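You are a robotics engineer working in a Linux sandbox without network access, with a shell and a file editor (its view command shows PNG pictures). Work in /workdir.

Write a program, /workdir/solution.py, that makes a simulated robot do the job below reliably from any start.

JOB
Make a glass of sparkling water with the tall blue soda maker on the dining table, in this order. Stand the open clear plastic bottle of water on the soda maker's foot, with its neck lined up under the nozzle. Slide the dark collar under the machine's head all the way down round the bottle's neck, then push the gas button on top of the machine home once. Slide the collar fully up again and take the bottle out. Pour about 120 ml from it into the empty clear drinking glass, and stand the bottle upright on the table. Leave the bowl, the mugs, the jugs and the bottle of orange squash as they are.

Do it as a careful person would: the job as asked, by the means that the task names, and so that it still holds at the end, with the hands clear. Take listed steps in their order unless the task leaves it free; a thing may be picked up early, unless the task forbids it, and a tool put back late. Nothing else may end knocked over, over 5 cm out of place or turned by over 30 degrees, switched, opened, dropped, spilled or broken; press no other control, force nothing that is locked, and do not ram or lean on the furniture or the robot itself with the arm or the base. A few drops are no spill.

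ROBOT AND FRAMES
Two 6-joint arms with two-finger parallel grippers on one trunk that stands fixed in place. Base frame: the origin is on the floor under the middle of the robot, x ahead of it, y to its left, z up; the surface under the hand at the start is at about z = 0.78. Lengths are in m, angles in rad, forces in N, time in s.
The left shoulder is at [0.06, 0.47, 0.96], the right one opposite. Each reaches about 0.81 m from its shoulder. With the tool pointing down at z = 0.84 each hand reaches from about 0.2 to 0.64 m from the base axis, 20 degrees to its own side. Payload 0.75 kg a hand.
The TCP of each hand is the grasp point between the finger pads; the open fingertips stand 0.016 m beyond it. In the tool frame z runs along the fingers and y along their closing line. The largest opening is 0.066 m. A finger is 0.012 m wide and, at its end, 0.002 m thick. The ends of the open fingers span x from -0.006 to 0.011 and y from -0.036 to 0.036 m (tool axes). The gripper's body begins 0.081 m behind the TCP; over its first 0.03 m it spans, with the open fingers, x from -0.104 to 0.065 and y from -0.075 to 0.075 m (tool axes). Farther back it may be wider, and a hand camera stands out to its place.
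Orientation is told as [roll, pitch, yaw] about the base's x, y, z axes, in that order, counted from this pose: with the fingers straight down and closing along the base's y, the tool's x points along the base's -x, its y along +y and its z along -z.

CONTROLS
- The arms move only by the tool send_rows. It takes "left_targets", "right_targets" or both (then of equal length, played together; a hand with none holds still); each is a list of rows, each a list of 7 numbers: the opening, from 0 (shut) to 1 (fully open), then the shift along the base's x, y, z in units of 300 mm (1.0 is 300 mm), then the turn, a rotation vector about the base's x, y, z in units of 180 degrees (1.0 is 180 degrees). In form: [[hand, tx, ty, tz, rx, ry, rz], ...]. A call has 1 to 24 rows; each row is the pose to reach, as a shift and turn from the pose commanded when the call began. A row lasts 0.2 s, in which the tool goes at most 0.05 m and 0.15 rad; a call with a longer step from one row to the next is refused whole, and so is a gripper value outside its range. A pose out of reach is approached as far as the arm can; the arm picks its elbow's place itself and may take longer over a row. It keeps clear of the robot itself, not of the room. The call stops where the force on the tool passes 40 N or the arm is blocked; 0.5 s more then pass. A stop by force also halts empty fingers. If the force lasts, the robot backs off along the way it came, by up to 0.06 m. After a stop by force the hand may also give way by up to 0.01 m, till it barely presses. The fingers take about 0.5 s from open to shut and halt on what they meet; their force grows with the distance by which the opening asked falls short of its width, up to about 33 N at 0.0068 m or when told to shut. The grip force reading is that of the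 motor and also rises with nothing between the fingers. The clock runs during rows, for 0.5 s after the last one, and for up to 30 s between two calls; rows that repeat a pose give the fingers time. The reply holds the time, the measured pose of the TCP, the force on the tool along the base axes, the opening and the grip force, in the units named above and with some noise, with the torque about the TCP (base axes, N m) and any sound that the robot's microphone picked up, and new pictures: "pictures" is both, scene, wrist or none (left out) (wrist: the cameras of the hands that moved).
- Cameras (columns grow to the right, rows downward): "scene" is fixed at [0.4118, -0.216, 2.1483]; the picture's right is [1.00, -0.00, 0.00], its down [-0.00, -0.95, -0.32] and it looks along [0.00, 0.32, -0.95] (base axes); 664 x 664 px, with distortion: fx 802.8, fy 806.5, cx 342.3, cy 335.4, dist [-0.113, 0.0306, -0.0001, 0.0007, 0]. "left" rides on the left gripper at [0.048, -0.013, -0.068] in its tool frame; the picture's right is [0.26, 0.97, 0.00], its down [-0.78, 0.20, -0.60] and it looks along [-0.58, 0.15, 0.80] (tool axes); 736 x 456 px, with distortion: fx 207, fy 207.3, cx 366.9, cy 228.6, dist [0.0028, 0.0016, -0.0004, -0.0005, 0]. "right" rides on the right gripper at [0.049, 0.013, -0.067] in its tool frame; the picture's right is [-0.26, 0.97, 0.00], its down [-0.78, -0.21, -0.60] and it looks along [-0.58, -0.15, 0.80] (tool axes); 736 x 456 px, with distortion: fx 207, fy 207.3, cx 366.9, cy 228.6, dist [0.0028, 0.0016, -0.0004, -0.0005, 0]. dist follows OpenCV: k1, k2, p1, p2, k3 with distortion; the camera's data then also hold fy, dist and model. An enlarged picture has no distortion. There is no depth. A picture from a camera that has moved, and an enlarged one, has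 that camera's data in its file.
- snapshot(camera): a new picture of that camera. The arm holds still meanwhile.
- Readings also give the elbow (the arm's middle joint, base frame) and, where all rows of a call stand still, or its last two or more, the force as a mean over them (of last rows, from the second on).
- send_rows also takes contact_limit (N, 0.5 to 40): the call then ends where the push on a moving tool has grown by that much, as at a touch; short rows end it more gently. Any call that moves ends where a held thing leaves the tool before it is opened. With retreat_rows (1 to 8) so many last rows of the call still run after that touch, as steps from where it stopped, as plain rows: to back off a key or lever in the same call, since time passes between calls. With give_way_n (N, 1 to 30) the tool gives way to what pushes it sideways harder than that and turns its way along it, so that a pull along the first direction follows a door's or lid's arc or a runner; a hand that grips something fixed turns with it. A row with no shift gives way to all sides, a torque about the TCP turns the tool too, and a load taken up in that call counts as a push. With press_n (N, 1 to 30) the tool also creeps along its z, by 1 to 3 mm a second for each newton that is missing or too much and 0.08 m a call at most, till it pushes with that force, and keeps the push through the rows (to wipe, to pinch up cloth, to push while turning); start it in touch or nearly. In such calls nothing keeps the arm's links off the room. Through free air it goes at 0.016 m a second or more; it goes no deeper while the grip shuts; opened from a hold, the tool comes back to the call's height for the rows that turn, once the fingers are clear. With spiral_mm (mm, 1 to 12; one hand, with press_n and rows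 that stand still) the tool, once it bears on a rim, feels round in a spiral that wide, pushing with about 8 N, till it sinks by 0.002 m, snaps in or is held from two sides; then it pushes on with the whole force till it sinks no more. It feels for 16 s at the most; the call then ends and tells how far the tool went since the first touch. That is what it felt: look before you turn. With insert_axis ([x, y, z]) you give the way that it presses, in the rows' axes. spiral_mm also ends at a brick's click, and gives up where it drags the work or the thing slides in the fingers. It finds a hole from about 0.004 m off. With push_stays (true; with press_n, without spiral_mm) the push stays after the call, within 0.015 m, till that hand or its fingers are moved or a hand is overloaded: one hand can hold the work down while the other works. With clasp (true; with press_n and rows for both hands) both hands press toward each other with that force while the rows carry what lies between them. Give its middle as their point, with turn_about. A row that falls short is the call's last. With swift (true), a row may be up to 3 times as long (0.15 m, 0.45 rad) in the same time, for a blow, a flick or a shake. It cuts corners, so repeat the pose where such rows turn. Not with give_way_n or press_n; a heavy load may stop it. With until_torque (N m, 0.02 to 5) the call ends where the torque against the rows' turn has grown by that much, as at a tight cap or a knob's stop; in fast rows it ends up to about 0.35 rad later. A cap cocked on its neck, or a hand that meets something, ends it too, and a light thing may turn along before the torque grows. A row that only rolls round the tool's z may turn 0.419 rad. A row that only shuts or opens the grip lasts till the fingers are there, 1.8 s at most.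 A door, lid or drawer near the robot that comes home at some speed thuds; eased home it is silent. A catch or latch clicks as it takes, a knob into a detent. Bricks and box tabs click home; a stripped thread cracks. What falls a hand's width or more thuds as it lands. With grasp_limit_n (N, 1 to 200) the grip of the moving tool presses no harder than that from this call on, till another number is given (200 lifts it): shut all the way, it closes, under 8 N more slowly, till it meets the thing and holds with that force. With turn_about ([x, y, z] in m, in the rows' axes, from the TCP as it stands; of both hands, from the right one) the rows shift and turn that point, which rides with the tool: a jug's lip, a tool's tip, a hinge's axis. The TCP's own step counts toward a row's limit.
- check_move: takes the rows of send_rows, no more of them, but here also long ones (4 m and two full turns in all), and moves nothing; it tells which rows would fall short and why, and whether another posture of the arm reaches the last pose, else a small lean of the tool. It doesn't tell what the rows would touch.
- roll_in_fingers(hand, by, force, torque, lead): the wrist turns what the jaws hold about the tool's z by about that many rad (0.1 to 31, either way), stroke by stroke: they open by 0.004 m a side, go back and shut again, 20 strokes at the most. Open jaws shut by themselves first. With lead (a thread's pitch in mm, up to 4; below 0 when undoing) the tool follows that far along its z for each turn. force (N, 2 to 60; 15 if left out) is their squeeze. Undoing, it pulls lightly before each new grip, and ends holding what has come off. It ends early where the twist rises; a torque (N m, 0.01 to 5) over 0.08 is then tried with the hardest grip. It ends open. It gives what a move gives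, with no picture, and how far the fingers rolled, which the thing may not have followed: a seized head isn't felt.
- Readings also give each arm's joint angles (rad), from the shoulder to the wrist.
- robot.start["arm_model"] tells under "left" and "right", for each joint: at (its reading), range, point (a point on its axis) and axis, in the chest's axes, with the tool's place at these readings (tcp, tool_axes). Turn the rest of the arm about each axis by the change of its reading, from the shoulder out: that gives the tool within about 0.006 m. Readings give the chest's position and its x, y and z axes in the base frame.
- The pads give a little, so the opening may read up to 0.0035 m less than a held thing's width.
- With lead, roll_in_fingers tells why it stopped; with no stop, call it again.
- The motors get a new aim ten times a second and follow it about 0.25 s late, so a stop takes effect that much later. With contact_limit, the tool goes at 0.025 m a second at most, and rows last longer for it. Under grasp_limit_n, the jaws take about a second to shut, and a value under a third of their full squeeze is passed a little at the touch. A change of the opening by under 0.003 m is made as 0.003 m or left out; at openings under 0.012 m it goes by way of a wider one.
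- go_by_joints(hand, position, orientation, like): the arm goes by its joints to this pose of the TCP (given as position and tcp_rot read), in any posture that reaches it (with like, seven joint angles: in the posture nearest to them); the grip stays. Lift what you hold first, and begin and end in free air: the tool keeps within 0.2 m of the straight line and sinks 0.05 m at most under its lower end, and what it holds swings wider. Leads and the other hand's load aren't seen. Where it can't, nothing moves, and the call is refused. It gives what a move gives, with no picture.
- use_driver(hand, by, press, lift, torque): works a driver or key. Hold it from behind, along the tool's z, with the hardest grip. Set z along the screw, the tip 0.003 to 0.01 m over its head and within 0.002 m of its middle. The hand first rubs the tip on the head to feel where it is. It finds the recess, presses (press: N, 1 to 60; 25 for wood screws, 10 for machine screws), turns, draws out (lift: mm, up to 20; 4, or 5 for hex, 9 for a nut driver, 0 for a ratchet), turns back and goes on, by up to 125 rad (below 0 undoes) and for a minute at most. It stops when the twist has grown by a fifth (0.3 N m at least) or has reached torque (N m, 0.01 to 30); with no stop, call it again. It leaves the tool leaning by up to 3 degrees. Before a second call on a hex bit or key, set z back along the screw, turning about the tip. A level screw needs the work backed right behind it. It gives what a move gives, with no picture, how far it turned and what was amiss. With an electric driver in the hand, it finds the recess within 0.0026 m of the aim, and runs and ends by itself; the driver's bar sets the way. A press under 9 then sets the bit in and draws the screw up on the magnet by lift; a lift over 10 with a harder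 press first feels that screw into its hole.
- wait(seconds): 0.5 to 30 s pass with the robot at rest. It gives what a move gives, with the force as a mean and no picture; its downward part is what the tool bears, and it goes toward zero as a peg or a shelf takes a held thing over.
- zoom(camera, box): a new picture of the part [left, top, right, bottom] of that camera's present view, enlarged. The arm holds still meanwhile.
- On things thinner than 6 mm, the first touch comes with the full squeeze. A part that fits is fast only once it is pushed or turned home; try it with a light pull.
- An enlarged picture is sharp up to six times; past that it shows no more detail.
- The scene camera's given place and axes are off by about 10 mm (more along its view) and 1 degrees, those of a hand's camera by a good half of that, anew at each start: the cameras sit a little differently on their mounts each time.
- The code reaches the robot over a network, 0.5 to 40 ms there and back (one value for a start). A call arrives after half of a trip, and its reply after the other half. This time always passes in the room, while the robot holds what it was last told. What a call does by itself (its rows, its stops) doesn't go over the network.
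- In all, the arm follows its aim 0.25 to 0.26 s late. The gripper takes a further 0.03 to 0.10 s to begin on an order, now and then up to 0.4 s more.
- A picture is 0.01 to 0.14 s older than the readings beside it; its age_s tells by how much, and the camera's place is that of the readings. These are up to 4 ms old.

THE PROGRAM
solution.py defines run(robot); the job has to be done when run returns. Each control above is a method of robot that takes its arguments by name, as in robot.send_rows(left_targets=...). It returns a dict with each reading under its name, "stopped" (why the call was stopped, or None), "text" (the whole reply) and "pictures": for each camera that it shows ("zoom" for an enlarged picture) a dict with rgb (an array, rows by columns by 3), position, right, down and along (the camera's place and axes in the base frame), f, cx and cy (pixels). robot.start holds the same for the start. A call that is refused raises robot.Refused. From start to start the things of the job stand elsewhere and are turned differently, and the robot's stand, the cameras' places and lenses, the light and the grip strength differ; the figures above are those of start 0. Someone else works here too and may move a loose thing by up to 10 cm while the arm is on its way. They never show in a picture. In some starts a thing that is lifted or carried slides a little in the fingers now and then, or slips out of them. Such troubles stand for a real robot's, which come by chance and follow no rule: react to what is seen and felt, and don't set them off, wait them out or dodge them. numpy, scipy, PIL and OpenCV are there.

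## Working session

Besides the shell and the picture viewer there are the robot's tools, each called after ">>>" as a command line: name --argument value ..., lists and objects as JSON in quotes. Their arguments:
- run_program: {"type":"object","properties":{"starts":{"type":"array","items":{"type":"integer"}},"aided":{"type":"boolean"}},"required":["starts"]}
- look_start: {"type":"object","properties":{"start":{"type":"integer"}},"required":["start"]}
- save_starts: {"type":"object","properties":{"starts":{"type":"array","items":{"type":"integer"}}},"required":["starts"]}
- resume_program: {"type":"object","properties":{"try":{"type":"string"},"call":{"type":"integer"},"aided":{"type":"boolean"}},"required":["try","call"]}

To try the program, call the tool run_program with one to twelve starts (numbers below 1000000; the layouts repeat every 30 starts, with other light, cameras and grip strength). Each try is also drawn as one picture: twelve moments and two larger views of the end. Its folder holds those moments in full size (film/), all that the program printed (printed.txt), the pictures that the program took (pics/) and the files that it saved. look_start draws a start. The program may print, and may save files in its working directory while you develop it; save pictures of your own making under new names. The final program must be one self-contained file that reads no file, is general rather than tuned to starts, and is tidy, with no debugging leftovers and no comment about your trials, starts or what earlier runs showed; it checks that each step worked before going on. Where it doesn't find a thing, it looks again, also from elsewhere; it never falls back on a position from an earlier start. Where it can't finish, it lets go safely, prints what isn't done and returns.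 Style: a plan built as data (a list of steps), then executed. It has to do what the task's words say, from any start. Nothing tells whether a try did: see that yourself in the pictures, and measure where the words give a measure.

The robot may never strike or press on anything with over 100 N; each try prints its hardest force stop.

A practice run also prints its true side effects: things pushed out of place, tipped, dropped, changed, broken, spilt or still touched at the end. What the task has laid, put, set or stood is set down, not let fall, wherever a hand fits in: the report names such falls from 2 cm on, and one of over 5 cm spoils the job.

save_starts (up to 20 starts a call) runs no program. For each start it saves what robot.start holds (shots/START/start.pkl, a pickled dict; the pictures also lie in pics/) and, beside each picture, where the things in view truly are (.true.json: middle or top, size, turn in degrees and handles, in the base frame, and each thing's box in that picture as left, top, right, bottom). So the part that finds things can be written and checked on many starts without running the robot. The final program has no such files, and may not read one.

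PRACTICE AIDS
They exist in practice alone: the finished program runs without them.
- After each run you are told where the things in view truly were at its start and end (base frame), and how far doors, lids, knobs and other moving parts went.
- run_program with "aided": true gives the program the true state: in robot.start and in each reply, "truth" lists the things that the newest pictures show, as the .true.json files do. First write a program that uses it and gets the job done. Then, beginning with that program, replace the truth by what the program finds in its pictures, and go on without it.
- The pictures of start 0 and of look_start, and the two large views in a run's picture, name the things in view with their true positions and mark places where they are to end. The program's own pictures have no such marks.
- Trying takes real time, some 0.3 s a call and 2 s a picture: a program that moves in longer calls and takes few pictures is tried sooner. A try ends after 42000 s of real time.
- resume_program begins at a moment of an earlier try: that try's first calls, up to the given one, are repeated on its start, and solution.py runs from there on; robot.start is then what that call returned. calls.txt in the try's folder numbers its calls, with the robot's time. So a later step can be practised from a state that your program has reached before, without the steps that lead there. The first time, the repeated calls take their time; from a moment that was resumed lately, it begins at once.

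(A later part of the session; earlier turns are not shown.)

```bash
cd /workdir; cat parts/b_vision.py
```

```text
OUTLINES = {"machine": machine_outline, "collar": collar_outline,
            "bottle": bottle_outline, "glass": glass_outline}


# ---------------------------------------------------------------- pictures

def blueness(rgb):
    return np.clip((rgb[..., 2] - rgb[..., 0]) / (rgb[..., 2] + rgb[..., 0] + 20), -0.1, 0.2)


def edge_strength(kind, inner, middle, outer):
    """How much three colours across a place look like an edge; 1 is plain."""
    if kind in ("blue", "pale", "any"):
        contrast = np.linalg.norm(inner - outer, axis=-1) / 25
        bluer = (blueness(inner) - blueness(outer)) / 0.05
        return contrast * np.clip({"blue": bluer, "pale": -bluer, "any": 1}[kind], -1, 1)
    if kind == "dark":
        inner, outer = inner.mean(-1), outer.mean(-1)
        return (outer - inner) / 25 * np.clip((170 - inner) / 30, 0, 1) * np.clip((outer - 30) / 30, 0, 1)
    if kind in ("ring", "rim"):
        inner, outer = middle, np.minimum(inner, outer)
    darker = 2 * (outer - inner) / (outer + inner + 30)
    return darker[..., 0] / {"clear": 0.10, "faint": 0.04, "ring": 0.12, "rim": 0.04}[kind]


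class View:
    """A picture from the hand's camera or the scene camera, with the arm's readings."""

    def __init__(self, picture, reading, on_hand):
        self.picture, self.reading, self.on_hand = picture, reading, on_hand
        self.told = Pose(np.array(picture["position"], float),
                         squared_up([picture["right"], picture["down"], picture["along"]]))
        self.rgb = np.asarray(picture["rgb"], np.float32)
        self.size = np.array(self.rgb.shape[1::-1])
        self.blurred = {}

    def project(self, seen):
        """Pixels of points that are given in the camera's axes."""
        pic = self.picture
        depth = np.maximum(seen[..., 2], 1e-3)
        x, y = seen[..., 0] / depth, seen[..., 1] / depth
        if "dist" in pic:
            k1, k2, p1, p2, k3 = pic["dist"]
            r2 = np.minimum(x * x + y * y, 1.5 * ((self.size / 2 / pic["f"]) ** 2).sum())
            bulge = 1 + r2 * (k1 + r2 * (k2 + r2 * k3))
            x, y = (x * bulge + 2 * p1 * x * y + p2 * (r2 + 2 * x * x),
                    y * bulge + 2 * p2 * x * y + p1 * (r2 + 2 * y * y))
        return np.stack([pic["cx"] + pic["f"] * x, pic["cy"] + pic.get("fy", pic["f"]) * y], -1)

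    def shows(self, pixels):
        return np.all((pixels > 2) & (pixels < self.size - 3), axis=-1)

    def colours(self, pixels, blur=0.6):
        if blur not in self.blurred:
            self.blurred[blur] = cv2.GaussianBlur(self.rgb, (0, 0), blur)
        grid = np.clip(pixels, -9, 9999).astype(np.float32)
        return cv2.remap(self.blurred[blur], grid, None, cv2.INTER_LINEAR, borderMode=cv2.BORDER_REPLICATE)

    def lay(self, outline, relative):
        """The part of an outline in view, its pixels, outward normals and line widths."""
        seen = relative.place(outline.points)
        keep = (seen[:, 2] > 0.015) & self.shows(self.project(seen))
        keep &= (outline.kind != "ring") | (seen[:, 2] < 0.0015 * self.picture["f"])
        outline, seen = outline.only(keep), seen[keep]
        pixels = self.project(seen)
        run = self.project(seen + 1e-4 * outline.along @ relative.R.T) - pixels
        away = self.project(seen + 1e-4 * outline.outward @ relative.R.T) - pixels
        normals = unit(run[:, ::-1] * (1, -1))
        normals *= np.where((normals * away).sum(1) < 0, -1, 1)[:, None]
        thin = np.isin(outline.kind, ("ring", "rim"))
        reach = np.where(thin, 1.5 + 0.001 * self.picture["f"] / seen[:, 2], 1.0)
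        return outline, pixels, normals, reach

    def strengths(self, kinds, pixels, normals, reach, blur=0.6):
        """Edge strengths for each outline point (rows) at its trial pixels (columns)."""
        tap = (normals * np.maximum(reach, 1.5 * blur)[:, None])[:, None]
        found = np.zeros(pixels.shape[:2])
        for kind in np.unique(kinds):
            rows = kinds == kind
            found[rows] = edge_strength(kind, *(self.colours(pixels[rows] + side * tap[rows], blur)
                                                for side in (-1, 0, 1)))
        return found * self.shows(pixels)

    def support(self, kinds, pixels, normals, reach, blur):
        """How well an outline is borne out at each trial place. Glass makes no strong edges."""
        found = self.strengths(kinds, pixels, normals, reach, blur)
        opaque = np.isin(kinds, ("faint", "rim"))[:, None] & (np.abs(found) > 7)
        return np.where(opaque, -0.5, np.clip(found, -0.5, 1)).mean(0)

    def nearest_edges(self, kinds, pixels, normals, reach, window):
        """Distance of each point's edge along its normal, and its strength."""
        steps = np.arange(-window - 0.5, window + 0.6, 0.5)
        found = self.strengths(kinds, pixels[:, None] + normals[:, None] * steps[:, None], normals, reach)
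        before, peak, after = found[:, :-2], found[:, 1:-1], found[:, 2:]
        steps = steps[1:-1]
        merit = np.clip(peak, 0, 1.5) * ((peak >= before) & (peak > after))
        best = np.arange(len(found)), (merit * np.exp(-0.7 * (steps / window) ** 2)).argmax(1)
        bend = np.minimum(before[best] - 2 * peak[best] + after[best], -1e-6)
        offset = steps[best[1]] + np.clip(0.25 * (before[best] - after[best]) / bend, -0.25, 0.25)
        return offset, np.minimum(merit[best], 1)


Reading = namedtuple("Reading", "tool joints rest opening")


# ---------------------------------------------------------------- the filter

class Belief:
    """Where everything is, as six corrections to each of a few frames."""

    FRAMES = ("scene", "mount", "joints", "machine", "collar", "bottle", "glass")

    def __init__(self, links):
        self.links = links
        self.slot = {name: np.arange(6) + 6 * i for i, name in enumerate(self.FRAMES)}
        self.x = np.zeros(6 * len(self.FRAMES))
        self.P = np.eye(len(self.x))
        self.home, self.parent = {}, {}
        origin = Pose(np.zeros(3), np.eye(3))
        self.put("scene", origin, [0.012] * 3 + [0.015] * 3)
        self.put("mount", origin, [0.005] * 3 + [0.006] * 3)
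        self.put("joints", origin, [0.03] * 6)
        self.put("collar", origin, [1e-4] * 6, "machine")

    def put(self, name, pose, doubt, parent=None):
        """Starts a frame afresh; its parent is the room, the hand or the machine."""
        slot = self.slot[name]
        self.home[name], self.parent[name] = pose, parent
        self.x[slot] = self.P[slot] = self.P[:, slot] = 0
        self.P[slot, slot] = np.square(doubt)

    def stand(self, name, pose, doubt):
        self.put(name, pose, [doubt, doubt, 3e-4, 1e-3, 1e-3, 0.1 if name == "machine" else 1e-3])

    def loosen(self, name, doubt):
        self.P[self.slot[name], self.slot[name]] += np.square(doubt)

    def saved(self):
        return self.x.copy(), self.P.copy(), dict(self.home), dict(self.parent)

    def restore(self, saved):
        self.x, self.P, self.home, self.parent = (part.copy() for part in saved)

    def local(self, name, x=None):
        return self.home[name].nudged((self.x if x is None else x)[self.slot[name]])

    def pose(self, name, reading=None, x=None):
        x = self.x if x is None else x
        if name in ("hand", "fingers"):
            return self.links.forward(reading.joints + x[self.slot["joints"]])[0] @ reading.rest
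        local = self.local(name, x)
        return self.pose(self.parent[name], reading, x) @ local if self.parent[name] else local

    def camera(self, view, x=None):
        x = self.x if x is None else x
        if not view.on_hand:
            return view.told.nudged(x[self.slot["scene"]])
        mount = (view.reading.tool.inverse() @ view.told).nudged(x[self.slot["mount"]])
        return self.pose("hand", view.reading, x) @ mount

    def relative(self, view, name, x=None):
        return self.camera(view, x).inverse() @ self.pose(name, view.reading, x)

    def lay(self, view, name, x=None):
        relative = self.relative(view, name, x)
        if name == "fingers":
            return view.lay(fingers_outline(view.reading.opening), relative)
        return view.lay(self.unhidden(view, OUTLINES[name](relative.inverse().p), relative), relative)

    def unhidden(self, view, outline, relative):
        """The part of an outline that neither the hand nor the machine's head covers."""
        seen, camera = relative.place(outline.points), self.camera(view)
        lens = self.pose("hand", view.reading).inverse() @ camera
        hidden = behind_fingers(lens.place(seen), lens.p, view.reading.opening)
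        if not view.on_hand:
            hidden |= crosses(box_planes(WRIST), lens.place(seen), lens.p)
            if "machine" in self.home:
                lens = self.pose("machine").inverse() @ camera
                hidden |= crosses(box_planes(HEAD), lens.place(seen), lens.p) & (outline.kind != "blue") & (outline.kind != "pale")
        return outline.only(~hidden)

    def slopes(self, view, name, points, x):
        """How the pixels of a thing's points move with each state."""
        frames = {"joints", "mount" if view.on_hand else "scene", name, self.parent.get(name)}
        pixels = view.project(self.relative(view, name, x).place(points))
        slopes = np.zeros((len(points), 2, len(x)))
        for i in np.concatenate([self.slot[frame] for frame in frames & set(self.FRAMES)]):
            moved = x.copy()
            moved[i] += 1e-6
            slopes[..., i] = (view.project(self.relative(view, name, moved).place(points)) - pixels) / 1e-6
        return slopes

    def snap(self, view, name, x):
        """Tries the likeliest ways in which a thing may be off in the picture."""
        outline, pixels, normals, reach = self.lay(view, name, x)
        if len(pixels) < 12:
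            return x
        root = np.linalg.cholesky(self.P)
        slopes = self.slopes(view, name, outline.points, x) @ root
        _, sizes, modes = np.linalg.svd(slopes.reshape(-1, len(x)), full_matrices=False)
        sizes, modes, step = sizes[:4] / np.sqrt(len(pixels)), modes[:4], 1.5
        while np.prod(2 * (3 * sizes / step).astype(int) + 1) > 15000:
            step *= 1.1
        counts = (3 * sizes / step).astype(int)
        trials = np.stack(np.meshgrid(*(np.arange(-n, n + 1) * step / size
                                        for n, size in zip(counts, sizes))), -1).reshape(-1, 4)
        few = slice(None, None, 1 + len(pixels) // 120)
        moved = pixels[few, None] + np.swapaxes(slopes[few] @ modes.T @ trials.T, 1, 2)
        support = view.support(outline.kind[few], moved, normals[few], reach[few], round(0.6 * step))
        return x + root @ modes.T @ trials[(support - 0.004 * (trials ** 2).sum(1)).argmax()]

    def fit(self, view, names, x=None, windows=(7, 5, 3, 2, 2)):
        """Fits outlines to edges: the new states, their covariance, the share of each that fits."""
        x = self.x if x is None else x
        prior, shares = np.linalg.inv(self.P), {}
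        for window in windows:
            rows, offsets, trust = [], [], []
            for name in names:
                outline, pixels, normals, reach = self.lay(view, name, x)
                offset, strength = view.nearest_edges(outline.kind, pixels, normals, reach, window)
                shares[name] = ((strength > 0.4) & (np.abs(offset) < 1.3)).sum() / max(len(pixels), 20)
                rows.append(np.einsum("nij,ni->nj", self.slopes(view, name, outline.points, x), normals))
                offsets.append(offset)
                trust.append(strength * (strength > 0.25))
            rows, offsets, trust = map(np.concatenate, (rows, offsets, trust))
            step = np.zeros(len(x))
            for scale in window * np.array([1.0, 0.5, 0.3, 0.3]):
                weights = trust / (1 + ((offsets - rows @ step) / scale) ** 2) / 1.5 ** 2
                information = prior + rows.T @ (rows * weights[:, None])
                step = np.linalg.solve(information, rows.T @ (weights * offsets) + prior @ (self.x - x))
            x = x + step
        covariance = np.linalg.inv(information)
        return x, (covariance + covariance.T) / 2, shares

    def observe(self, view, name, needed):
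        """Takes in what a picture tells of a thing, if enough of its outline is there."""
        fits = [self.fit(view, [name], x) for x in (self.x, self.snap(view, name, self.x))]
        x, covariance, shares = max(fits, key=lambda fit: fit[2][name])
        if shares[name] >= needed:
            self.x, self.P = x, covariance
        return shares[name]

    def sweep(self, view, name, low, high, height=0.0, step=0.002, blur=0.6):
        """Tries a thing all over a part of the table: (support, pose), best first."""
        camera, found = self.camera(view).inverse(), []
        tiles = np.ceil(np.subtract(high, low) / 0.06).astype(int)
        size = np.subtract(high, low) / tiles
        shifts = np.stack(np.meshgrid(*(np.arange(-s / 2, s / 2, step) for s in size), [0.0]), -1).reshape(-1, 3)
        for tile in np.ndindex(*tiles):
            pose = standing(*(low + (np.array(tile) + 0.5) * size), height)
            relative = camera @ pose
            whole = OUTLINES[name](relative.inverse().p).only(slice(None, None, 2))
            outline, _, normals, reach = view.lay(self.unhidden(view, whole, relative), relative)
            if len(reach) >= 0.3 * len(whole.kind):
                pixels = view.project(relative.place(outline.points)[:, None] + shifts @ camera.R.T)
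                support = view.support(outline.kind, pixels, normals, reach, blur)
                found.append((support.max(), pose.shifted(shifts[support.argmax()])))
        return sorted(found, key=lambda entry: -entry[0])
```

```bash
cd /workdir; cat parts/c_arm.py
```

```text
# ---------------------------------------------------------------- the arm

class Halted(Failed):
    """A move ended before its goal."""


class Arm:
    """Moves the left hand to true poses, allowing for friction and for the readings' errors.

    A joint trails its aim by one lag when it turns up and by another when it
    turns down. Both are learnt on the way, and taken up before each move.
    """

    SAG = np.array([0, 0.021, 0.013, 0, 0.015, 0])  # per m of lever, under the bottle

    def __init__(self, robot, links, belief):
        self.robot, self.links, self.belief = robot, links, belief
        self.grip, self.reading, self.strained = 1.0, None, False
        self.note(robot.start)
        tool = self.reading.tool
        plumb = turn(np.cross(tool.R[:, 2], -UP)) @ tool.R
        self.aim = links.solve(Pose(tool.p, plumb), self.reading.joints)[0]
        self.lag_up = np.array([0.003, -0.002, 0.001, 0.003, 0.003, 0.003])
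        self.lag_down = np.array([-0.003, -0.02, -0.012, -0.003, -0.003, -0.003])

    def note(self, reply):
        tool, joints = tool_reading(reply), self.links.joints(reply)
        if self.reading is not None:
            moved = np.abs(joints - self.reading.joints).max()
            self.belief.loosen("joints", min(0.001 + 0.03 * moved, 0.015))
        rest = self.links.forward(joints)[0].inverse() @ tool
        self.reply, self.reading = reply, Reading(tool, joints, rest, reply["left_opening"])

    @property
    def pose(self):
        return self.belief.pose("hand", self.reading)

    @property
    def joints(self):
        return self.reading.joints + self.belief.x[self.belief.slot["joints"]]

    def solve(self, goal, q, in_plane):
        q, miss = self.links.solve(goal @ self.reading.rest.inverse(), q, in_plane)
        if miss > 0.003:
            raise Failed("a place is out of reach")
        return q

    def play(self, aims):
        """Sends one row for each set of joint angles."""
        for first in range(0, len(aims), 20):
            batch, origin = aims[first:first + 20], self.links.forward(self.aim)[0]
            twists = [origin.twist_to(self.links.forward(q)[0]) for q in batch]
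            rows = [[self.grip, *map(float, np.r_[t[:3] / 0.3, t[3:] / np.pi])] for t in twists]
            self.note(self.robot.send_rows(left_targets=rows))
            self.aim = batch[-1]
            if self.reply["stopped"] or "out of reach" in self.reply["text"]:
                self.aim = self.reading.joints
                raise Halted(self.reply["stopped"] or "a place is out of reach")

    def travel(self, path, pace, touching=False):
        """Follows a path of true joint angles at up to pace per row, easing in and out."""
        before = self.reading.joints
        path = np.array(path) + (before - self.joints)
        lag, aims = self.aim - before, [self.aim]
        spare = 0.08 * (self.lag_up - self.lag_down)
        if self.strained and not touching:
            lag = np.clip(lag, self.lag_down + 3 * spare, self.lag_up - 3 * spare)
        self.strained = touching
        for here, there in zip(path, path[1:]):
            lag = np.where(there - here > 0.0007, np.maximum(lag, self.lag_up - spare), lag)
            lag = np.where(there - here < -0.0007, np.minimum(lag, self.lag_down + spare), lag)
            aims += [here + lag, there + lag]
        self.play(self.paced(np.array(aims), pace))
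        if not touching:
            lag, moved, last = self.aim - self.reading.joints, self.reading.joints - before, path[-1] - path[-2]
            self.lag_up = np.where((moved > 0.004) & (last > 0), lag, self.lag_up)
            self.lag_down = np.where((moved < -0.004) & (last < 0), lag, self.lag_down)

    def paced(self, path, pace):
        poses = [self.links.forward(q)[0] for q in path]
        twists = np.array([a.twist_to(b) for a, b in zip(poses, poses[1:])])
        cost = np.maximum(np.linalg.norm(twists[:, :3], axis=1), np.linalg.norm(twists[:, 3:], axis=1) / 3.3)
        cost = np.r_[0, np.cumsum(cost + 1e-9)]
        steps = np.arange(int(cost[-1] / pace) + 2)
        speeds = np.minimum(1, 0.5 * (1 + np.minimum(steps, steps[::-1])))
        marks = np.cumsum(speeds) / speeds.sum() * cost[-1]
        return np.column_stack([np.interp(marks, cost, joint) for joint in path.T])

    def bear(self, load):
        """Allows for taking the bottle up (1) or for being rid of it (-1)."""
        sag = load * self.SAG * self.links.forward(self.reading.joints)[1][2]
        self.lag_up, self.lag_down = self.lag_up + sag, self.lag_down + sag
        self.belief.loosen("joints", 0.01)

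    def swing(self, q, pace=0.035):
        self.travel(np.linspace(self.joints, q, 30), pace)

    def move(self, goal, pace=0.025, in_plane=True, touching=False):
        """Goes straight to a pose."""
        start, path = self.pose, [self.joints]
        twist = start.twist_to(goal)
        count = 1 + int(max(np.linalg.norm(twist[:3]) / 0.02, np.linalg.norm(twist[3:]) / 0.08))
        for part in np.arange(1, count + 1) / count:
            path.append(self.solve(start.nudged(part * twist), path[-1], in_plane))
        self.travel(path, pace, touching)

    def settle(self, goal, within=0.001, in_plane=True, tries=5):
        """Takes out what sag and friction leave of the way to a pose."""
        for _ in range(tries):
            miss = self.pose.twist_to(self.links.forward(self.solve(goal, self.joints, in_plane))[0] @ self.reading.rest)
            if np.linalg.norm(miss[:3]) < within and np.linalg.norm(miss[3:]) < 8 * within:
                break
            self.move(goal, 0.015, in_plane)

    def glide(self, goal, stride=0.025, in_plane=True):
        """Goes straight to a pose in short strides, each of which corrects the last."""
        start = self.pose
        twist = start.twist_to(goal)
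        count = 1 + int(np.linalg.norm(twist[:3]) / stride)
        for part in np.arange(1, count + 1) / count:
            self.move(start.nudged(part * twist), 0.015, in_plane)

    def set_grip(self, grip):
        """Stops pressing, if the arm does, and then moves the fingers."""
        if self.strained:
            self.travel([self.joints] * 2, 0.015)
        if grip != self.grip:
            self.grip = grip
            self.play([self.aim] * 4)

    def wait(self, seconds):
        self.note(self.robot.wait(seconds=seconds))

    def level(self, point, pitch=0.0, roll=0.0):
        """The hand at a point, with the fingers pointing away from the shoulder."""
        return Pose(np.array(point, float), attitude(self.links.heading_to(point), pitch, roll))

    def short_of(self, pose, distance):
        """A pose drawn back along its fingers, as far as the arm can fold."""
        room = np.linalg.norm((pose.p - self.links.shoulder)[:2]) - 0.31
        return pose.shifted(-np.clip(room, 0, distance) * direction(heading_of(pose.R[:, 2])))

    def rise(self, heading, pitch=0.0):
        """Folds the arm, with the hand above the bottle and clear of the soda maker."""
        point = self.links.shoulder + 0.34 * direction(heading) + (0.16 + 0.05 * pitch) * UP
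        self.swing(self.solve(self.level(point, pitch), np.array([-heading, -0.3, 2.5, 0, pitch - 0.7, 0]), True))

    def go(self, goal):
        """Takes the empty hand to a pose; where it has to swing or tip, it rises first."""
        here, there = self.links.heading_to(self.pose.p), self.links.heading_to(goal.p)
        if abs(here - there) > deg(10) or self.pose.R[2, 2] < -0.2:
            self.rise(here)
            self.rise(there)
        self.move(goal)
```

```bash
cd /workdir; cat parts/d_eyes.py
```

```text
# ---------------------------------------------------------------- looking

class Eyes:
    """Finds things from above, and refines their places with the hand's camera."""

    NEEDED = {"bottle": 0.48, "glass": 0.68}  # share of the outline that proves a find
    LOOKOUTS = deg([-50, 10, -25])

    def __init__(self, robot, arm, belief):
        self.robot, self.arm, self.belief = robot, arm, belief
        self.latest = {camera: View(robot.start["pictures"][camera], arm.reading, camera == "left")
                       for camera in ("scene", "left")}

    def view(self, camera):
        picture = self.robot.snapshot(camera=camera)["pictures"][camera]
        self.latest[camera] = View(picture, self.arm.reading, camera == "left")
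        return self.latest[camera]

    def close_up(self, camera, point, width=0.38):
        """An enlarged picture round a point. The camera has not moved since its last picture."""
        whole = self.latest[camera]
        seen = self.belief.camera(whole).inverse().place(point)
        half = min(whole.picture["f"] * width / 2 / max(seen[2], 0.1), whole.size.min() / 2)
        centre = np.clip(whole.project(seen), half, whole.size - half)
        box = np.r_[centre - half, centre + half].round().astype(int).tolist()
        return View(self.robot.zoom(camera=camera, box=box)["pictures"]["zoom"], self.arm.reading, whole.on_hand)

    def look(self, *names):
        """Refines the soda maker and these things from the hand; tells how well the last one fits."""
        view = self.view("left")
        return [self.belief.observe(view, name, 0.3) for name in ("machine", *names)][-1]

    def resting(self, name, point):
        """The pose of the bottle or glass if it stands at a point, on the table or on the foot."""
        on_foot = gap_to(FOOT, self.belief.pose("machine").inverse().place(point)) == 0
        return standing(*point[:2], on_foot * FOOT.high[2] + (name == "bottle") * NECK)

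    def locate(self, name, near=None, camera="scene"):
        """Searches a hand's breadth round a point, or round where the thing was last seen."""
        belief = self.belief
        near = self.resting(name, belief.pose(name).p if near is None else near).p
        view = self.close_up(camera, np.r_[near[:2], (TABLE + near[2]) / 2])
        other = ({"bottle", "glass"} - {name}).pop()
        best, most = belief.saved(), self.NEEDED[name]
        before = best
        for _, pose in belief.sweep(view, name, near[:2] - 0.115, near[:2] + 0.115, near[2] - TABLE, 0.0015, 1.5)[:3]:
            belief.restore(before)
            if other not in belief.home or flat(belief.pose(other, view.reading).p - pose.p) > 0.06:
                belief.stand(name, self.resting(name, pose.p), 0.003)
                share = belief.observe(view, name, most)
                if share >= most:
                    best, most = belief.saved(), share
        belief.restore(best)
        return best is not before

    def views(self):
        """Pictures to search in: as things stand, then with the hand at other places."""
        yield "scene", self.view("scene")
        for heading in self.LOOKOUTS:
            self.arm.rise(self.arm.links.heading_to(self.arm.pose.p))
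            self.arm.rise(heading, deg(70))
            yield "scene", self.view("scene")
            yield "left", self.view("left")

    def find_machine(self):
        for camera, view in self.views():
            for _, pose in self.belief.sweep(view, "machine", (0.42, -0.3), (0.8, 0.6), 0.0, 0.01, 3)[:2]:
                before = self.belief.saved()
                self.belief.stand("machine", pose, 0.03)
                if self.belief.observe(view, "machine", 0.5) >= 0.5:
                    self.belief.loosen("machine", [0.005, 0.005, 0, 0, 0, 0.02])
                    return
                self.belief.restore(before)
        raise Failed("the soda maker is not to be seen")

    def find(self, name):
        """Searches the whole table in front of the soda maker's back."""
        x, y, _ = self.belief.pose("machine").p
        for camera, view in self.views():
            if view.on_hand:
                self.belief.observe(view, "machine", 0.4)
            found = self.belief.sweep(view, name, (0.3, y - 0.5), (x + 0.06, y + 0.4), (name == "bottle") * NECK)
            if any(self.locate(name, pose.p, camera) for _, pose in found[:3]):
                return
        raise Failed(f"the {name} is not to be seen")
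```

```bash
cd /workdir; cat parts/e_job.py
```

```text
# ---------------------------------------------------------------- the job

class Job:
    """The steps. Each checks its result, and can be begun again after recover()."""

    CARRY = 0.024  # the bottle's base over the table: just clear of the foot
    AJAR = 0.55    # the fingers' opening for the collar's tab

    def __init__(self, robot):
        self.links = Linkage(robot.start)
        self.belief = Belief(self.links)
        self.arm = Arm(robot, self.links, self.belief)
        self.eyes = Eyes(robot, self.arm, self.belief)
        self.pushed = False

    # ---- places

    @property
    def machine(self):
        return self.belief.pose("machine")

    @property
    def seat(self):
        return self.machine.place(FOOT.high[2] * UP)

    @property
    def base(self):
        """The middle of the bottle's base."""
        return self.belief.pose("bottle", self.arm.reading).place(-NECK * UP)

    @property
    def holding(self):
        return self.belief.parent.get("bottle") == "hand"

    def room(self, points):
        """The gap between a bottle at these points and the glass or the soda maker's foot."""
        to_glass = flat(points - self.belief.pose("glass").p) - GLASS[-1][0]
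        return np.minimum(to_glass, gap_to(FOOT, self.machine.inverse().place(points))) - BOTTLE[0][0]

    def strip(self):
        """Points all over the strip of table in front of the soda maker."""
        grid = np.meshgrid(np.arange(-0.24, -0.05, 0.01), np.arange(-0.4, 0.3, 0.01), [0.0])
        return self.machine.place(np.stack(grid, -1).reshape(-1, 3))

    def free_spot(self, near):
        spots = self.strip()
        return spots[(flat(spots - near) + 10 * np.maximum(0.05 - self.room(spots), 0)).argmin()]

    def gate(self):
        """The point beside the foot from which the bottle goes in under the nozzle."""
        angles = deg(np.arange(-30, 61, 5))
        ways = np.array([np.linspace(self.seat, self.machine.place(-0.16 * direction(a)), 12) for a in angles])
        to_glass = flat(ways - self.belief.pose("glass").p).min(1)
        return ways[(np.minimum(to_glass, 0.11) - 0.01 * np.abs(angles - deg(30))).argmax(), -1]

    # ---- handling the bottle

    def upright_at(self, base):
        """The hand's pose that has the held bottle upright, with its base at a point."""
        held, neck = self.belief.local("bottle"), base + NECK * UP
        axes = self.arm.level(neck).R
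        axes = turn(np.cross(axes @ held.R[:, 2], UP)) @ axes
        return Pose(neck - axes @ held.p, axes)

    def check_hold(self):
        """Makes sure that the bottle is still well in the fingers, and sees how it hangs."""
        if self.arm.reading.opening < 0.028:
            raise Failed("the bottle has slipped out")
        self.belief.loosen("bottle", [0.002, 0.0003, 0.001, 0, 0.015, 0.015])
        self.eyes.look("bottle")
        if flat(self.belief.local("bottle").p[[0, 2]]) > 0.006:
            raise Failed("the bottle has slid in the fingers")

    def pick_up(self):
        if self.holding:
            return
        arm, eyes = self.arm, self.eyes

        def neck():
            return arm.level(self.base + NECK * UP)

        on_table = self.base[2] < TABLE + 0.005
        if on_table and not eyes.locate("bottle"):
            eyes.find("bottle")
        arm.go(arm.short_of(neck(), 0.16))
        arm.set_grip(1)
        for distance in (0.16, 0.07):
            arm.settle(arm.short_of(neck(), distance), distance / 50)
            before = self.base
            if on_table and eyes.locate("bottle") and flat(self.base - before) > 0.02:
                raise Failed("the bottle has been moved")
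            eyes.look("bottle")
        arm.glide(neck())
        eyes.look("bottle")
        arm.settle(neck(), 0.0015)
        arm.set_grip(0)
        if not 0.031 < arm.reading.opening < 0.041:
            raise Failed("the fingers missed the bottle's neck")
        base, held = self.base, arm.pose.inverse() @ self.belief.pose("bottle")
        self.belief.put("bottle", Pose(held.p * (1, 0, 1), held.R), [0.002, 0.001, 0.002, 1e-3, 0.02, 0.02], "hand")
        arm.bear(1)
        lifted = np.r_[base[:2], TABLE + (self.CARRY if on_table else FOOT.high[2] + 0.006)]
        arm.move(self.upright_at(lifted), 0.008)
        self.check_hold()
        arm.settle(self.upright_at(lifted), 0.002)

    def carry(self, goal):
        """Carries the bottle low over the table, round the glass and the foot."""
        if flat(self.base - self.seat) < 0.06:
            self.shift(self.gate())
        start, turns = self.base, np.vstack([self.strip(), (self.base + goal) / 2])
        legs = np.concatenate([np.linspace(start, turns, 20), np.linspace(turns, goal, 20)])
        length = flat(turns - start) + flat(goal - turns)
        via = turns[(length + 10 * np.maximum(0.035 - self.room(legs), 0).max(0)
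                     + 10 * np.maximum(0.035 - self.room(legs), 0).mean(0)).argmin()]
        straight = flat(via - start) + flat(goal - via) < flat(goal - start) + 0.002
        for point in (goal,) if straight else (via, goal):
            for stop in np.linspace(self.base, point, 2 + int(flat(point - self.base) / 0.15))[1:]:
                self.arm.move(self.upright_at(np.r_[stop[:2], TABLE + self.CARRY]), 0.015)
                self.check_hold()

    def shift(self, goal):
        """Moves the bottle between the foot and the nozzle, which leave it little play."""
        height = TABLE + FOOT.high[2] + 0.0065
        for stop in np.linspace(self.base, goal, 2 + int(flat(goal - self.base) / 0.06)):
            self.arm.glide(self.upright_at(np.r_[stop[:2], height]), 0.02)
            self.check_hold()
            self.arm.settle(self.upright_at(np.r_[stop[:2], height]), 0.002, tries=2)

    def set_down(self, spot, within):
        """Lowers the bottle till the hand sinks no more, lets go and backs off."""
        arm = self.arm
        for _ in range(4):
            miss = spot + 0.005 * UP - self.base
            if flat(miss) < within and abs(miss[2]) < 0.003:
                break
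            arm.settle(arm.pose.shifted(miss), within, tries=2)
            self.belief.loosen("bottle", [0.001, 0.0003, 0.001, 0, 0.005, 0.005])
            self.eyes.look("bottle")
        arm.move(arm.pose.shifted((spot - self.base)[2] * UP), 0.004)
        arm.bear(-1)
        for _ in range(8):
            base, height = self.base, arm.pose.p[2]
            arm.move(arm.pose.shifted(-0.003 * UP), 0.004, touching=True)
            if height - arm.pose.p[2] < 0.0015:
                break
        self.let_go(base)

    def let_go(self, base):
        self.belief.stand("bottle", self.eyes.resting("bottle", base), 0.004)
        self.arm.set_grip(1)
        self.arm.glide(self.arm.short_of(self.arm.pose, 0.06), 0.03)
        self.eyes.look("bottle")
        self.arm.move(self.arm.short_of(self.arm.pose, 0.1))

    # ---- steps

    def survey(self):
        self.belief.observe(self.eyes.latest["left"], "fingers", 0.5)
        self.eyes.find_machine()
        self.eyes.find("bottle")
        self.eyes.find("glass")
        self.arm.rise(self.links.heading_to(self.seat))
        if self.eyes.look() < 0.4:
            raise Failed("the hand's camera does not show the soda maker where it should be")

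    def seat_bottle(self):
        self.pick_up()
        if flat(self.base - self.seat) > 0.08:
            self.eyes.locate("glass")
            self.carry(self.gate())
        self.shift(self.seat)
        self.set_down(self.seat, 0.001)
        if flat(self.base - self.seat) > 0.003:
            raise Failed("the bottle's neck is not under the nozzle")

    def slide_collar(self, drop):
        """Slides the collar by its tab till it is that far below its top."""
        arm, eyes, belief = self.arm, self.eyes, self.belief

        def tab(depth):
            return arm.level(self.machine.place(TAB_GRIP - depth * UP), roll=deg(90))

        def dropped():
            return -belief.local("collar").p[2]

        def depth():
            return TABLE + TAB_GRIP[2] - arm.pose.p[2]

        arm.go(arm.short_of(tab(dropped()), 0.1))
        arm.set_grip(self.AJAR)
        eyes.look("collar")
        arm.settle(arm.short_of(tab(dropped()), 0.04), 0.0015)
        eyes.look("collar")
        arm.glide(tab(dropped()), 0.015)
        arm.settle(tab(dropped()), 0.0015)
        arm.set_grip(0)
        if not 0.003 < arm.reading.opening < 0.009:
            raise Failed("the fingers missed the collar's tab")
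        way, beyond = (1, 0.008) if drop else (-1, 0.003)
        try:
            for _ in range(10):
                if way * (drop - depth()) < 0.025:
                    break
                arm.move(tab(depth() + way * 0.02), 0.01, touching=True)
            eyes.look()
            arm.move(tab(drop + way * beyond), 0.006, touching=True)
            for _ in range(3):
                if way * (drop - depth()) > 0.0005:
                    arm.move(tab(drop + way * 0.003), 0.005, touching=True)
        finally:
            belief.put("collar", Pose(-np.clip(depth(), 0, COLLAR_TRAVEL) * UP, np.eye(3)),
                       [1e-4, 1e-4, 0.005, 1e-4, 1e-4, 1e-4], "machine")
            belief.loosen("machine", [0.0015, 0.0015, 0, 0, 0, 0.01])
        arm.set_grip(self.AJAR)
        arm.move(arm.short_of(tab(dropped()), 0.05), 0.015)
        if eyes.look("collar") < 0.3 or abs(dropped() - drop) > 0.003:
            raise Failed("the collar is not at its stop")
        arm.move(arm.short_of(tab(dropped()), 0.11))

    def push_button(self):
        """Pushes with the shut fingertips till the button clicks."""
        if self.pushed:
            return
        arm = self.arm

        def over(height):
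            hand = arm.level(self.machine.place(BUTTON + height * UP), deg(27))
            return hand.shifted(-hand.R @ FINGERTIP)

        def height():
            return (arm.pose.place(FINGERTIP) - self.machine.place(BUTTON))[2]

        arm.go(arm.short_of(arm.level(self.seat + 0.385 * UP), 0.19))
        arm.set_grip(0)
        arm.swing(arm.solve(arm.short_of(over(0.04), 0.14), arm.joints, True))
        self.eyes.look()
        arm.move(over(0.03))
        self.eyes.look()
        arm.settle(over(0.012), 0.002)
        try:
            for _ in range(24):
                arm.move(over(height() - 0.0035), 0.005, touching=True)
                self.pushed = "click" in arm.reply["text"]
                if self.pushed or height() < -0.012:
                    break
            if not self.pushed:
                raise Failed("the gas button did not click")
            arm.move(over(height() - 0.004), 0.005, touching=True)
            arm.wait(1.5)
        finally:
            arm.move(over(0.04))
            arm.move(arm.short_of(over(0.04), 0.14))
            arm.rise(self.links.heading_to(self.seat))

    def take_out(self):
        self.pick_up()
        if self.room(self.base) < 0:
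            self.shift(self.gate())
        self.check_hold()

    def pour(self, volume):
        Pour(self).run(volume)

    def stand_bottle(self):
        spot = self.free_spot(self.machine.place((-0.15, -0.28, 0)))
        if self.holding or self.room(self.base) < 0 or not self.eyes.locate("bottle"):
            self.pick_up()
            self.carry(spot)
            self.set_down(spot, 0.005)
        self.arm.rise(self.links.heading_to(self.base))
        if not self.eyes.locate("bottle"):
            raise Failed("the bottle is not seen standing")

    def recover(self):
        """Puts down what is held and draws the hand back."""
        arm = self.arm
        if self.holding and arm.reading.opening < 0.028:
            arm.bear(-1)
            self.let_go(self.base)
        elif self.holding:
            over_foot = gap_to(FOOT, self.machine.inverse().place(self.base))
            spot = self.seat if over_foot < 0.005 else self.free_spot(self.base)
            arm.glide(self.upright_at(np.r_[spot[:2], self.base[2]]))
            self.set_down(spot, 0.003)
        else:
            arm.set_grip(1)
            arm.move(arm.short_of(arm.pose, 0.16))
        arm.rise(self.links.heading_to(arm.pose.p))
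```

```bash
cd /workdir; cat parts/f_pour.py parts/z_plan.py parts/dev_log.py parts/dev_after.py
```

```text
# ---------------------------------------------------------------- pouring

def volume_at(level):
    """What the glass holds up to a height over the table."""
    (r0, floor), (r1, rim) = GLASS_INSIDE
    radius = r0 + (r1 - r0) * (level - floor) / (rim - floor)
    return max(0.0, 1e6 * np.pi * (level - floor) * (r0 * r0 + r0 * radius + radius * radius) / 3)


def water_level(belief, view):
    """The height at which the glass's far wall turns darker downwards."""
    relative = belief.relative(view, "glass")
    heights = np.arange(0.002, 0.08, 0.0005)
    angles = heading_of(-relative.inverse().p) + deg(np.arange(-70, 71, 2.0))
    radii = np.interp(heights, *np.array(GLASS_INSIDE).T[::-1])[:, None]
    wall = relative.place(np.stack([radii * np.cos(angles), radii * np.sin(angles),
                                    heights[:, None] + 0 * angles], -1))
    lens = belief.pose("hand", view.reading).inverse() @ belief.camera(view)
    pixels = view.project(wall)
    shown = view.shows(pixels) & ~behind_fingers(lens.place(wall).reshape(-1, 3), lens.p,
                                                 view.reading.opening).reshape(wall.shape[:2])
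    red = view.colours(pixels)[..., 0]
    step = np.clip((red[4:] - red[:-4]) / (red[4:] + red[:-4] + 20) / 0.04, -1, 1) * (shown[4:] & shown[:-4])
    score = step.sum(1) / np.maximum((shown[4:] & shown[:-4]).sum(1), 10)
    return heights[2:-2][score.argmax()], score.max()


class Pour:
    """Rolls the held bottle over the glass, mouth to the left, and watches the water rise."""

    LOOK = deg(68)  # a tilt at which nothing flows and the hand's camera sees into the glass

    def __init__(self, job):
        self.job, self.arm, self.eyes, self.belief = job, job.arm, job.eyes, job.belief
        self.heading = self.tilt = 0.0

    def pose(self, tilt):
        held, glass = self.belief.local("bottle"), self.belief.pose("glass").p
        ahead, left = direction(self.heading), direction(self.heading + np.pi / 2)
        axes, tip = attitude(self.heading), turn(-tilt * ahead)
        axes = tip @ turn(np.cross(axes @ held.R[:, 2], UP)) @ axes
        height = max(0.135, 0.228 * np.cos(tilt) + 0.023 * np.sin(tilt) + Job.CARRY)
        lip = glass - (0.002 + 0.105 * max(0, 1 - tilt / deg(65))) * left - 0.004 * ahead + height * UP
        return Pose(lip - tip @ (0.016 * left + (0.228 - NECK) * UP) - axes @ held.p, axes)

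    def choose_heading(self):
        """Points the fingers as straight from the shoulder as the joints' limits allow."""
        links = self.job.links
        for offset in deg(np.arange(0, 76, 12.5)):
            self.heading = links.heading_to(self.belief.pose("glass").p) + offset
            q = links.solve(self.arm.level(self.pose(0).p), self.arm.joints, True)[0]
            for tilt in deg(np.arange(0, 101, 20)):
                q, miss = links.solve(self.pose(tilt), q)
                if miss > 0.001 or np.abs(q[:, None] - links.limits).min() < 0.2:
                    break
            else:
                return
        raise Failed("the glass is out of reach")

    def tip_to(self, tilt, pace=0.015):
        path = [self.arm.joints]
        for part in np.linspace(self.tilt, tilt, 2 + int(abs(tilt - self.tilt) / 0.08))[1:]:
            path.append(self.arm.solve(self.pose(part), path[-1], False))
        self.tilt = tilt
        self.arm.travel(path, pace)

    def run(self, volume):
        job = self.job
        job.pick_up()
        if not self.eyes.locate("glass"):
            job.carry(job.free_spot(job.machine.place((-0.15, -0.28, 0))))
            self.eyes.locate("glass")
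        self.choose_heading()
        job.carry((self.pose(0) @ self.belief.local("bottle")).p)
        self.eyes.locate("glass")
        self.arm.move(self.pose(0), 0.015, False)
        try:
            for tilt in (deg(30), deg(52), self.LOOK):
                self.tip_to(tilt)
                job.check_hold()
                self.eyes.close_up("scene", self.belief.pose("glass").p)
            self.eyes.close_up("left", self.belief.pose("glass").p + 0.05 * UP, 0.2)
            for tilt in deg(np.r_[72, 75:100:1.0]):
                self.tip_to(tilt, 0.008)
                self.arm.wait(1.5)
                level, score = water_level(self.belief, self.eyes.view("left"))
                print("   tilt", round(np.degrees(tilt), 1), "level", round(level, 4), round(score, 2), round(volume_at(level)))
                if score > 0.5 and 0.044 < level < 0.058 and getattr(self, "wet", 0):
                    break
                self.wet = getattr(self, "wet", 0) or (score > 0.5 and 0.012 < level < 0.044)
            self.tip_to(self.LOOK, 0.02)
            self.arm.wait(2)
            level, score = water_level(self.belief, self.eyes.view("left"))
            print("   final level", round(level, 4), round(score, 2), round(volume_at(level)))
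            self.eyes.close_up("left", self.belief.pose("glass").p + 0.05 * UP, 0.2)
        finally:
            self.tip_to(0.0, 0.02)
            self.arm.move(job.upright_at(np.r_[job.base[:2], TABLE + Job.CARRY]), 0.015)


Step = namedtuple("Step", "what action arguments")

PLAN = [
    Step("find the soda maker, the bottle and the glass", Job.survey, ()),
    Step("stand the bottle under the nozzle", Job.seat_bottle, ()),
    Step("slide the collar down", Job.slide_collar, (COLLAR_TRAVEL,)),
    Step("push the gas button", Job.push_button, ()),
    Step("slide the collar up", Job.slide_collar, (0.0,)),
    Step("take the bottle out", Job.take_out, ()),
    Step("pour 120 ml into the glass", Job.pour, (120,)),
    Step("stand the bottle on the table", Job.stand_bottle, ()),
]
TRIES = 6


def attempt(robot, action, *arguments):
    """Runs an action; returns what went wrong, or None."""
    try:
        action(*arguments)
    except (Failed, robot.Refused) as trouble:
        return str(trouble)
    return None


def run(robot):
    job = Job(robot)
    for index, step in enumerate(PLAN):
        for _ in range(TRIES):
            trouble = attempt(robot, step.action, job, *step.arguments)
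            if trouble is None:
                print(f"Done: {step.what}.")
                break
            print(f"Trying to {step.what}: {trouble}.")
            attempt(robot, job.recover)
        else:
            print("Not done: " + "; ".join(rest.what for rest in PLAN[index:]) + ".")
            return


# ---- DEV
import pickle, copy, time, traceback, sys
LOG = []
TRUTH = {}
JOB = []
STD = ('left_', 'right_', 'chest', 'clock', 'left joints', 'right joints')
def mm(v): return np.round(np.asarray(v) * 1000, 1).tolist()
def dg(v): return np.round(np.degrees(v), 1).tolist()
def callers(): return '<'.join(f.name for f in traceback.extract_stack()[::-1] if f.name not in ('g', 'callers', 'play', 'travel', 'attempt', 'run', 'wrapped', '<module>', '<listcomp>', '<genexpr>', '__init__', 'view') and 'solution' in f.filename)
def state(b): return dict(x=b.x.copy(), P=b.P.copy(), home={k: tuple(v) for k, v in b.home.items()}, parent=dict(b.parent))
def armstate(a): return dict(aim=a.aim.copy(), lag_up=a.lag_up.copy(), lag_down=a.lag_down.copy(), grip=a.grip, strained=a.strained)
class Spy:
    def __init__(s, robot):
        s._r = robot; s.start = robot.start; s.Refused = robot.Refused; s.n = 0; s.t = 0; s._truth(robot.start)
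    def _truth(s, r):
        for t in r.get('truth', []) or []: TRUTH[t['name']] = dict(t, n=s.n)
    def __getattr__(s, k):
        f = getattr(s._r, k)
        def g(**kw):
            r = f(**kw); s.n += 1; s._truth(r); s.t = r.get('clock', s.t)
            if k in ('send_rows', 'wait', 'go_by_joints'):
                extra = [l for l in r['text'].split('\n') if l.strip() and not l.startswith(STD)]
                LOG.append(dict(k=k, n=s.n, kw=kw, r={a: b for a, b in r.items() if a not in ('pictures', 'text')}, by=callers()))
                j = JOB[0]; a = j.arm
                if 'machine' in j.belief.home:
                    q = j.links.joints(r); tool = tool_reading(r); rd = Reading(tool, q, j.links.forward(q)[0].inverse() @ tool, 0); p = j.belief.pose('hand', rd)
                    print(f"{s.n} t{s.t:.0f} {callers()[:60]} {mm(j.machine.inverse().place(p.p))} F{np.round(r['left_ft_force']).astype(int).tolist()} op {r['left_opening']}", *(['!!', r['stopped'], extra] if extra or r['stopped'] else []))
            return r
        return g
def versus(job):
    b = job.belief; m = b.pose('machine'); o = ''
    seat = TRUTH.get("soda maker's seat")
    if seat:
        org = np.array(seat['top']) - [0, 0, .015]
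        for n, tn, off in (('bottle', 'soda bottle', .114 - NECK), ('glass', 'juice glass', .0475)):
            if n in b.home and tn in TRUTH and TRUTH[tn]['n'] == job.arm.robot.n:
                p = m.inverse() @ b.pose(n, job.arm.reading); t = TRUTH[tn]
                o += f" {n} true {mm(t['centre'] - org)} tilt {t['tilt']} err {mm(p.place([0, 0, off]) - (t['centre'] - org))};"
        c = TRUTH.get('soda maker collar'); o += f" collar {c and c['now']}/{-b.local('collar').p[2]:.4f}"
    return o
_view_init = View.__init__
def _logged_view(self, picture, reading, on_hand):
    _view_init(self, picture, reading, on_hand)
    p = dict(picture); p['rgb'] = cv2.imencode('.png', np.ascontiguousarray(p['rgb']))[1]
    j = JOB[0]
    LOG.append(dict(k='view', n=j.arm.robot.n, tag=[], by=callers(), on_hand=on_hand, view=(p, (tuple(reading.tool), reading.joints, tuple(reading.rest), reading.opening)),
                    state=state(j.belief), arm=armstate(j.arm), truth=copy.deepcopy(TRUTH)))
    self.entry = LOG[-1]; self.shares = []
View.__init__ = _logged_view
_observe = Belief.observe
def _logged_observe(self, view, name, needed):
    share = _observe(self, view, name, needed); view.shares.append((name, round(float(share), 2)))
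    if name not in view.entry['tag']: view.entry['tag'].append(name)
    view.entry['after'] = state(self)
    return share
Belief.observe = _logged_observe
def _after(cls, name):
    f = getattr(cls, name)
    def wrapped(self, *a, **k):
        r = f(self, *a, **k); j = JOB[0]; e = [l for l in LOG if l['k'] == 'view'][-1]; e['after'] = state(j.belief)
        held = f" held {mm(j.belief.local('bottle').p)} {dg(j.belief.local('bottle').R[1:, 2])} lean {dg(j.belief.pose('bottle', j.arm.reading).R[:2, 2])}" if j.holding else ''
        base = f" base {mm(j.machine.inverse().place(j.base))}" if 'bottle' in j.belief.home and a[:1] == ('bottle',) else ''
        print(f"   {e['n']} {name} {a[:1]} -> {round(float(r), 2)} {SHARES}{base}{held}{versus(j)}"); SHARES.clear()
        return r
    setattr(cls, name, wrapped)
SHARES = []
def _sharing(self, view, name, needed):
    s = _logged_observe(self, view, name, needed); SHARES.append(round(float(s), 2)); return s
Belief.observe = _sharing
_after(Eyes, 'look'); _after(Eyes, 'locate')
_job_init = Job.__init__
def _job(self, robot): JOB[:] = [self]; _job_init(self, robot)
Job.__init__ = _job
_run = run
def run(robot):
    robot = Spy(robot)
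    try:
        _run(robot)
        if 'AFTER' in globals(): AFTER(JOB[0])
    except Exception: print(traceback.format_exc())
    pickle.dump(dict(log=LOG, start={k: v for k, v in robot.start.items() if k != 'pictures'}), open('log.pkl', 'wb'))
    print('\n' * 1500)
def AFTER(job):
    """side views of the glass and the bottle, to measure the level"""
    arm, eyes = job.arm, job.eyes
    g = job.belief.pose('glass').p
    eyes.close_up('scene', g + .04 * UP, .16)
    for side in (0, 1):
        try:
            d = flat(g - job.links.shoulder); h = job.links.heading_to(g)
            p = job.links.shoulder + max(d - .11, .27) * direction(h - (.45 if d < .42 else 0)); p[2] = TABLE + (.14 if side else .19)
            arm.rise(job.links.heading_to(p), deg(35)); arm.move(arm.level(p, deg(50)))
            eyes.look(); eyes.close_up('left', g + .05 * UP, .16)
            break
        except Failed as e: print(e)
    arm.rise(h, deg(35))
```

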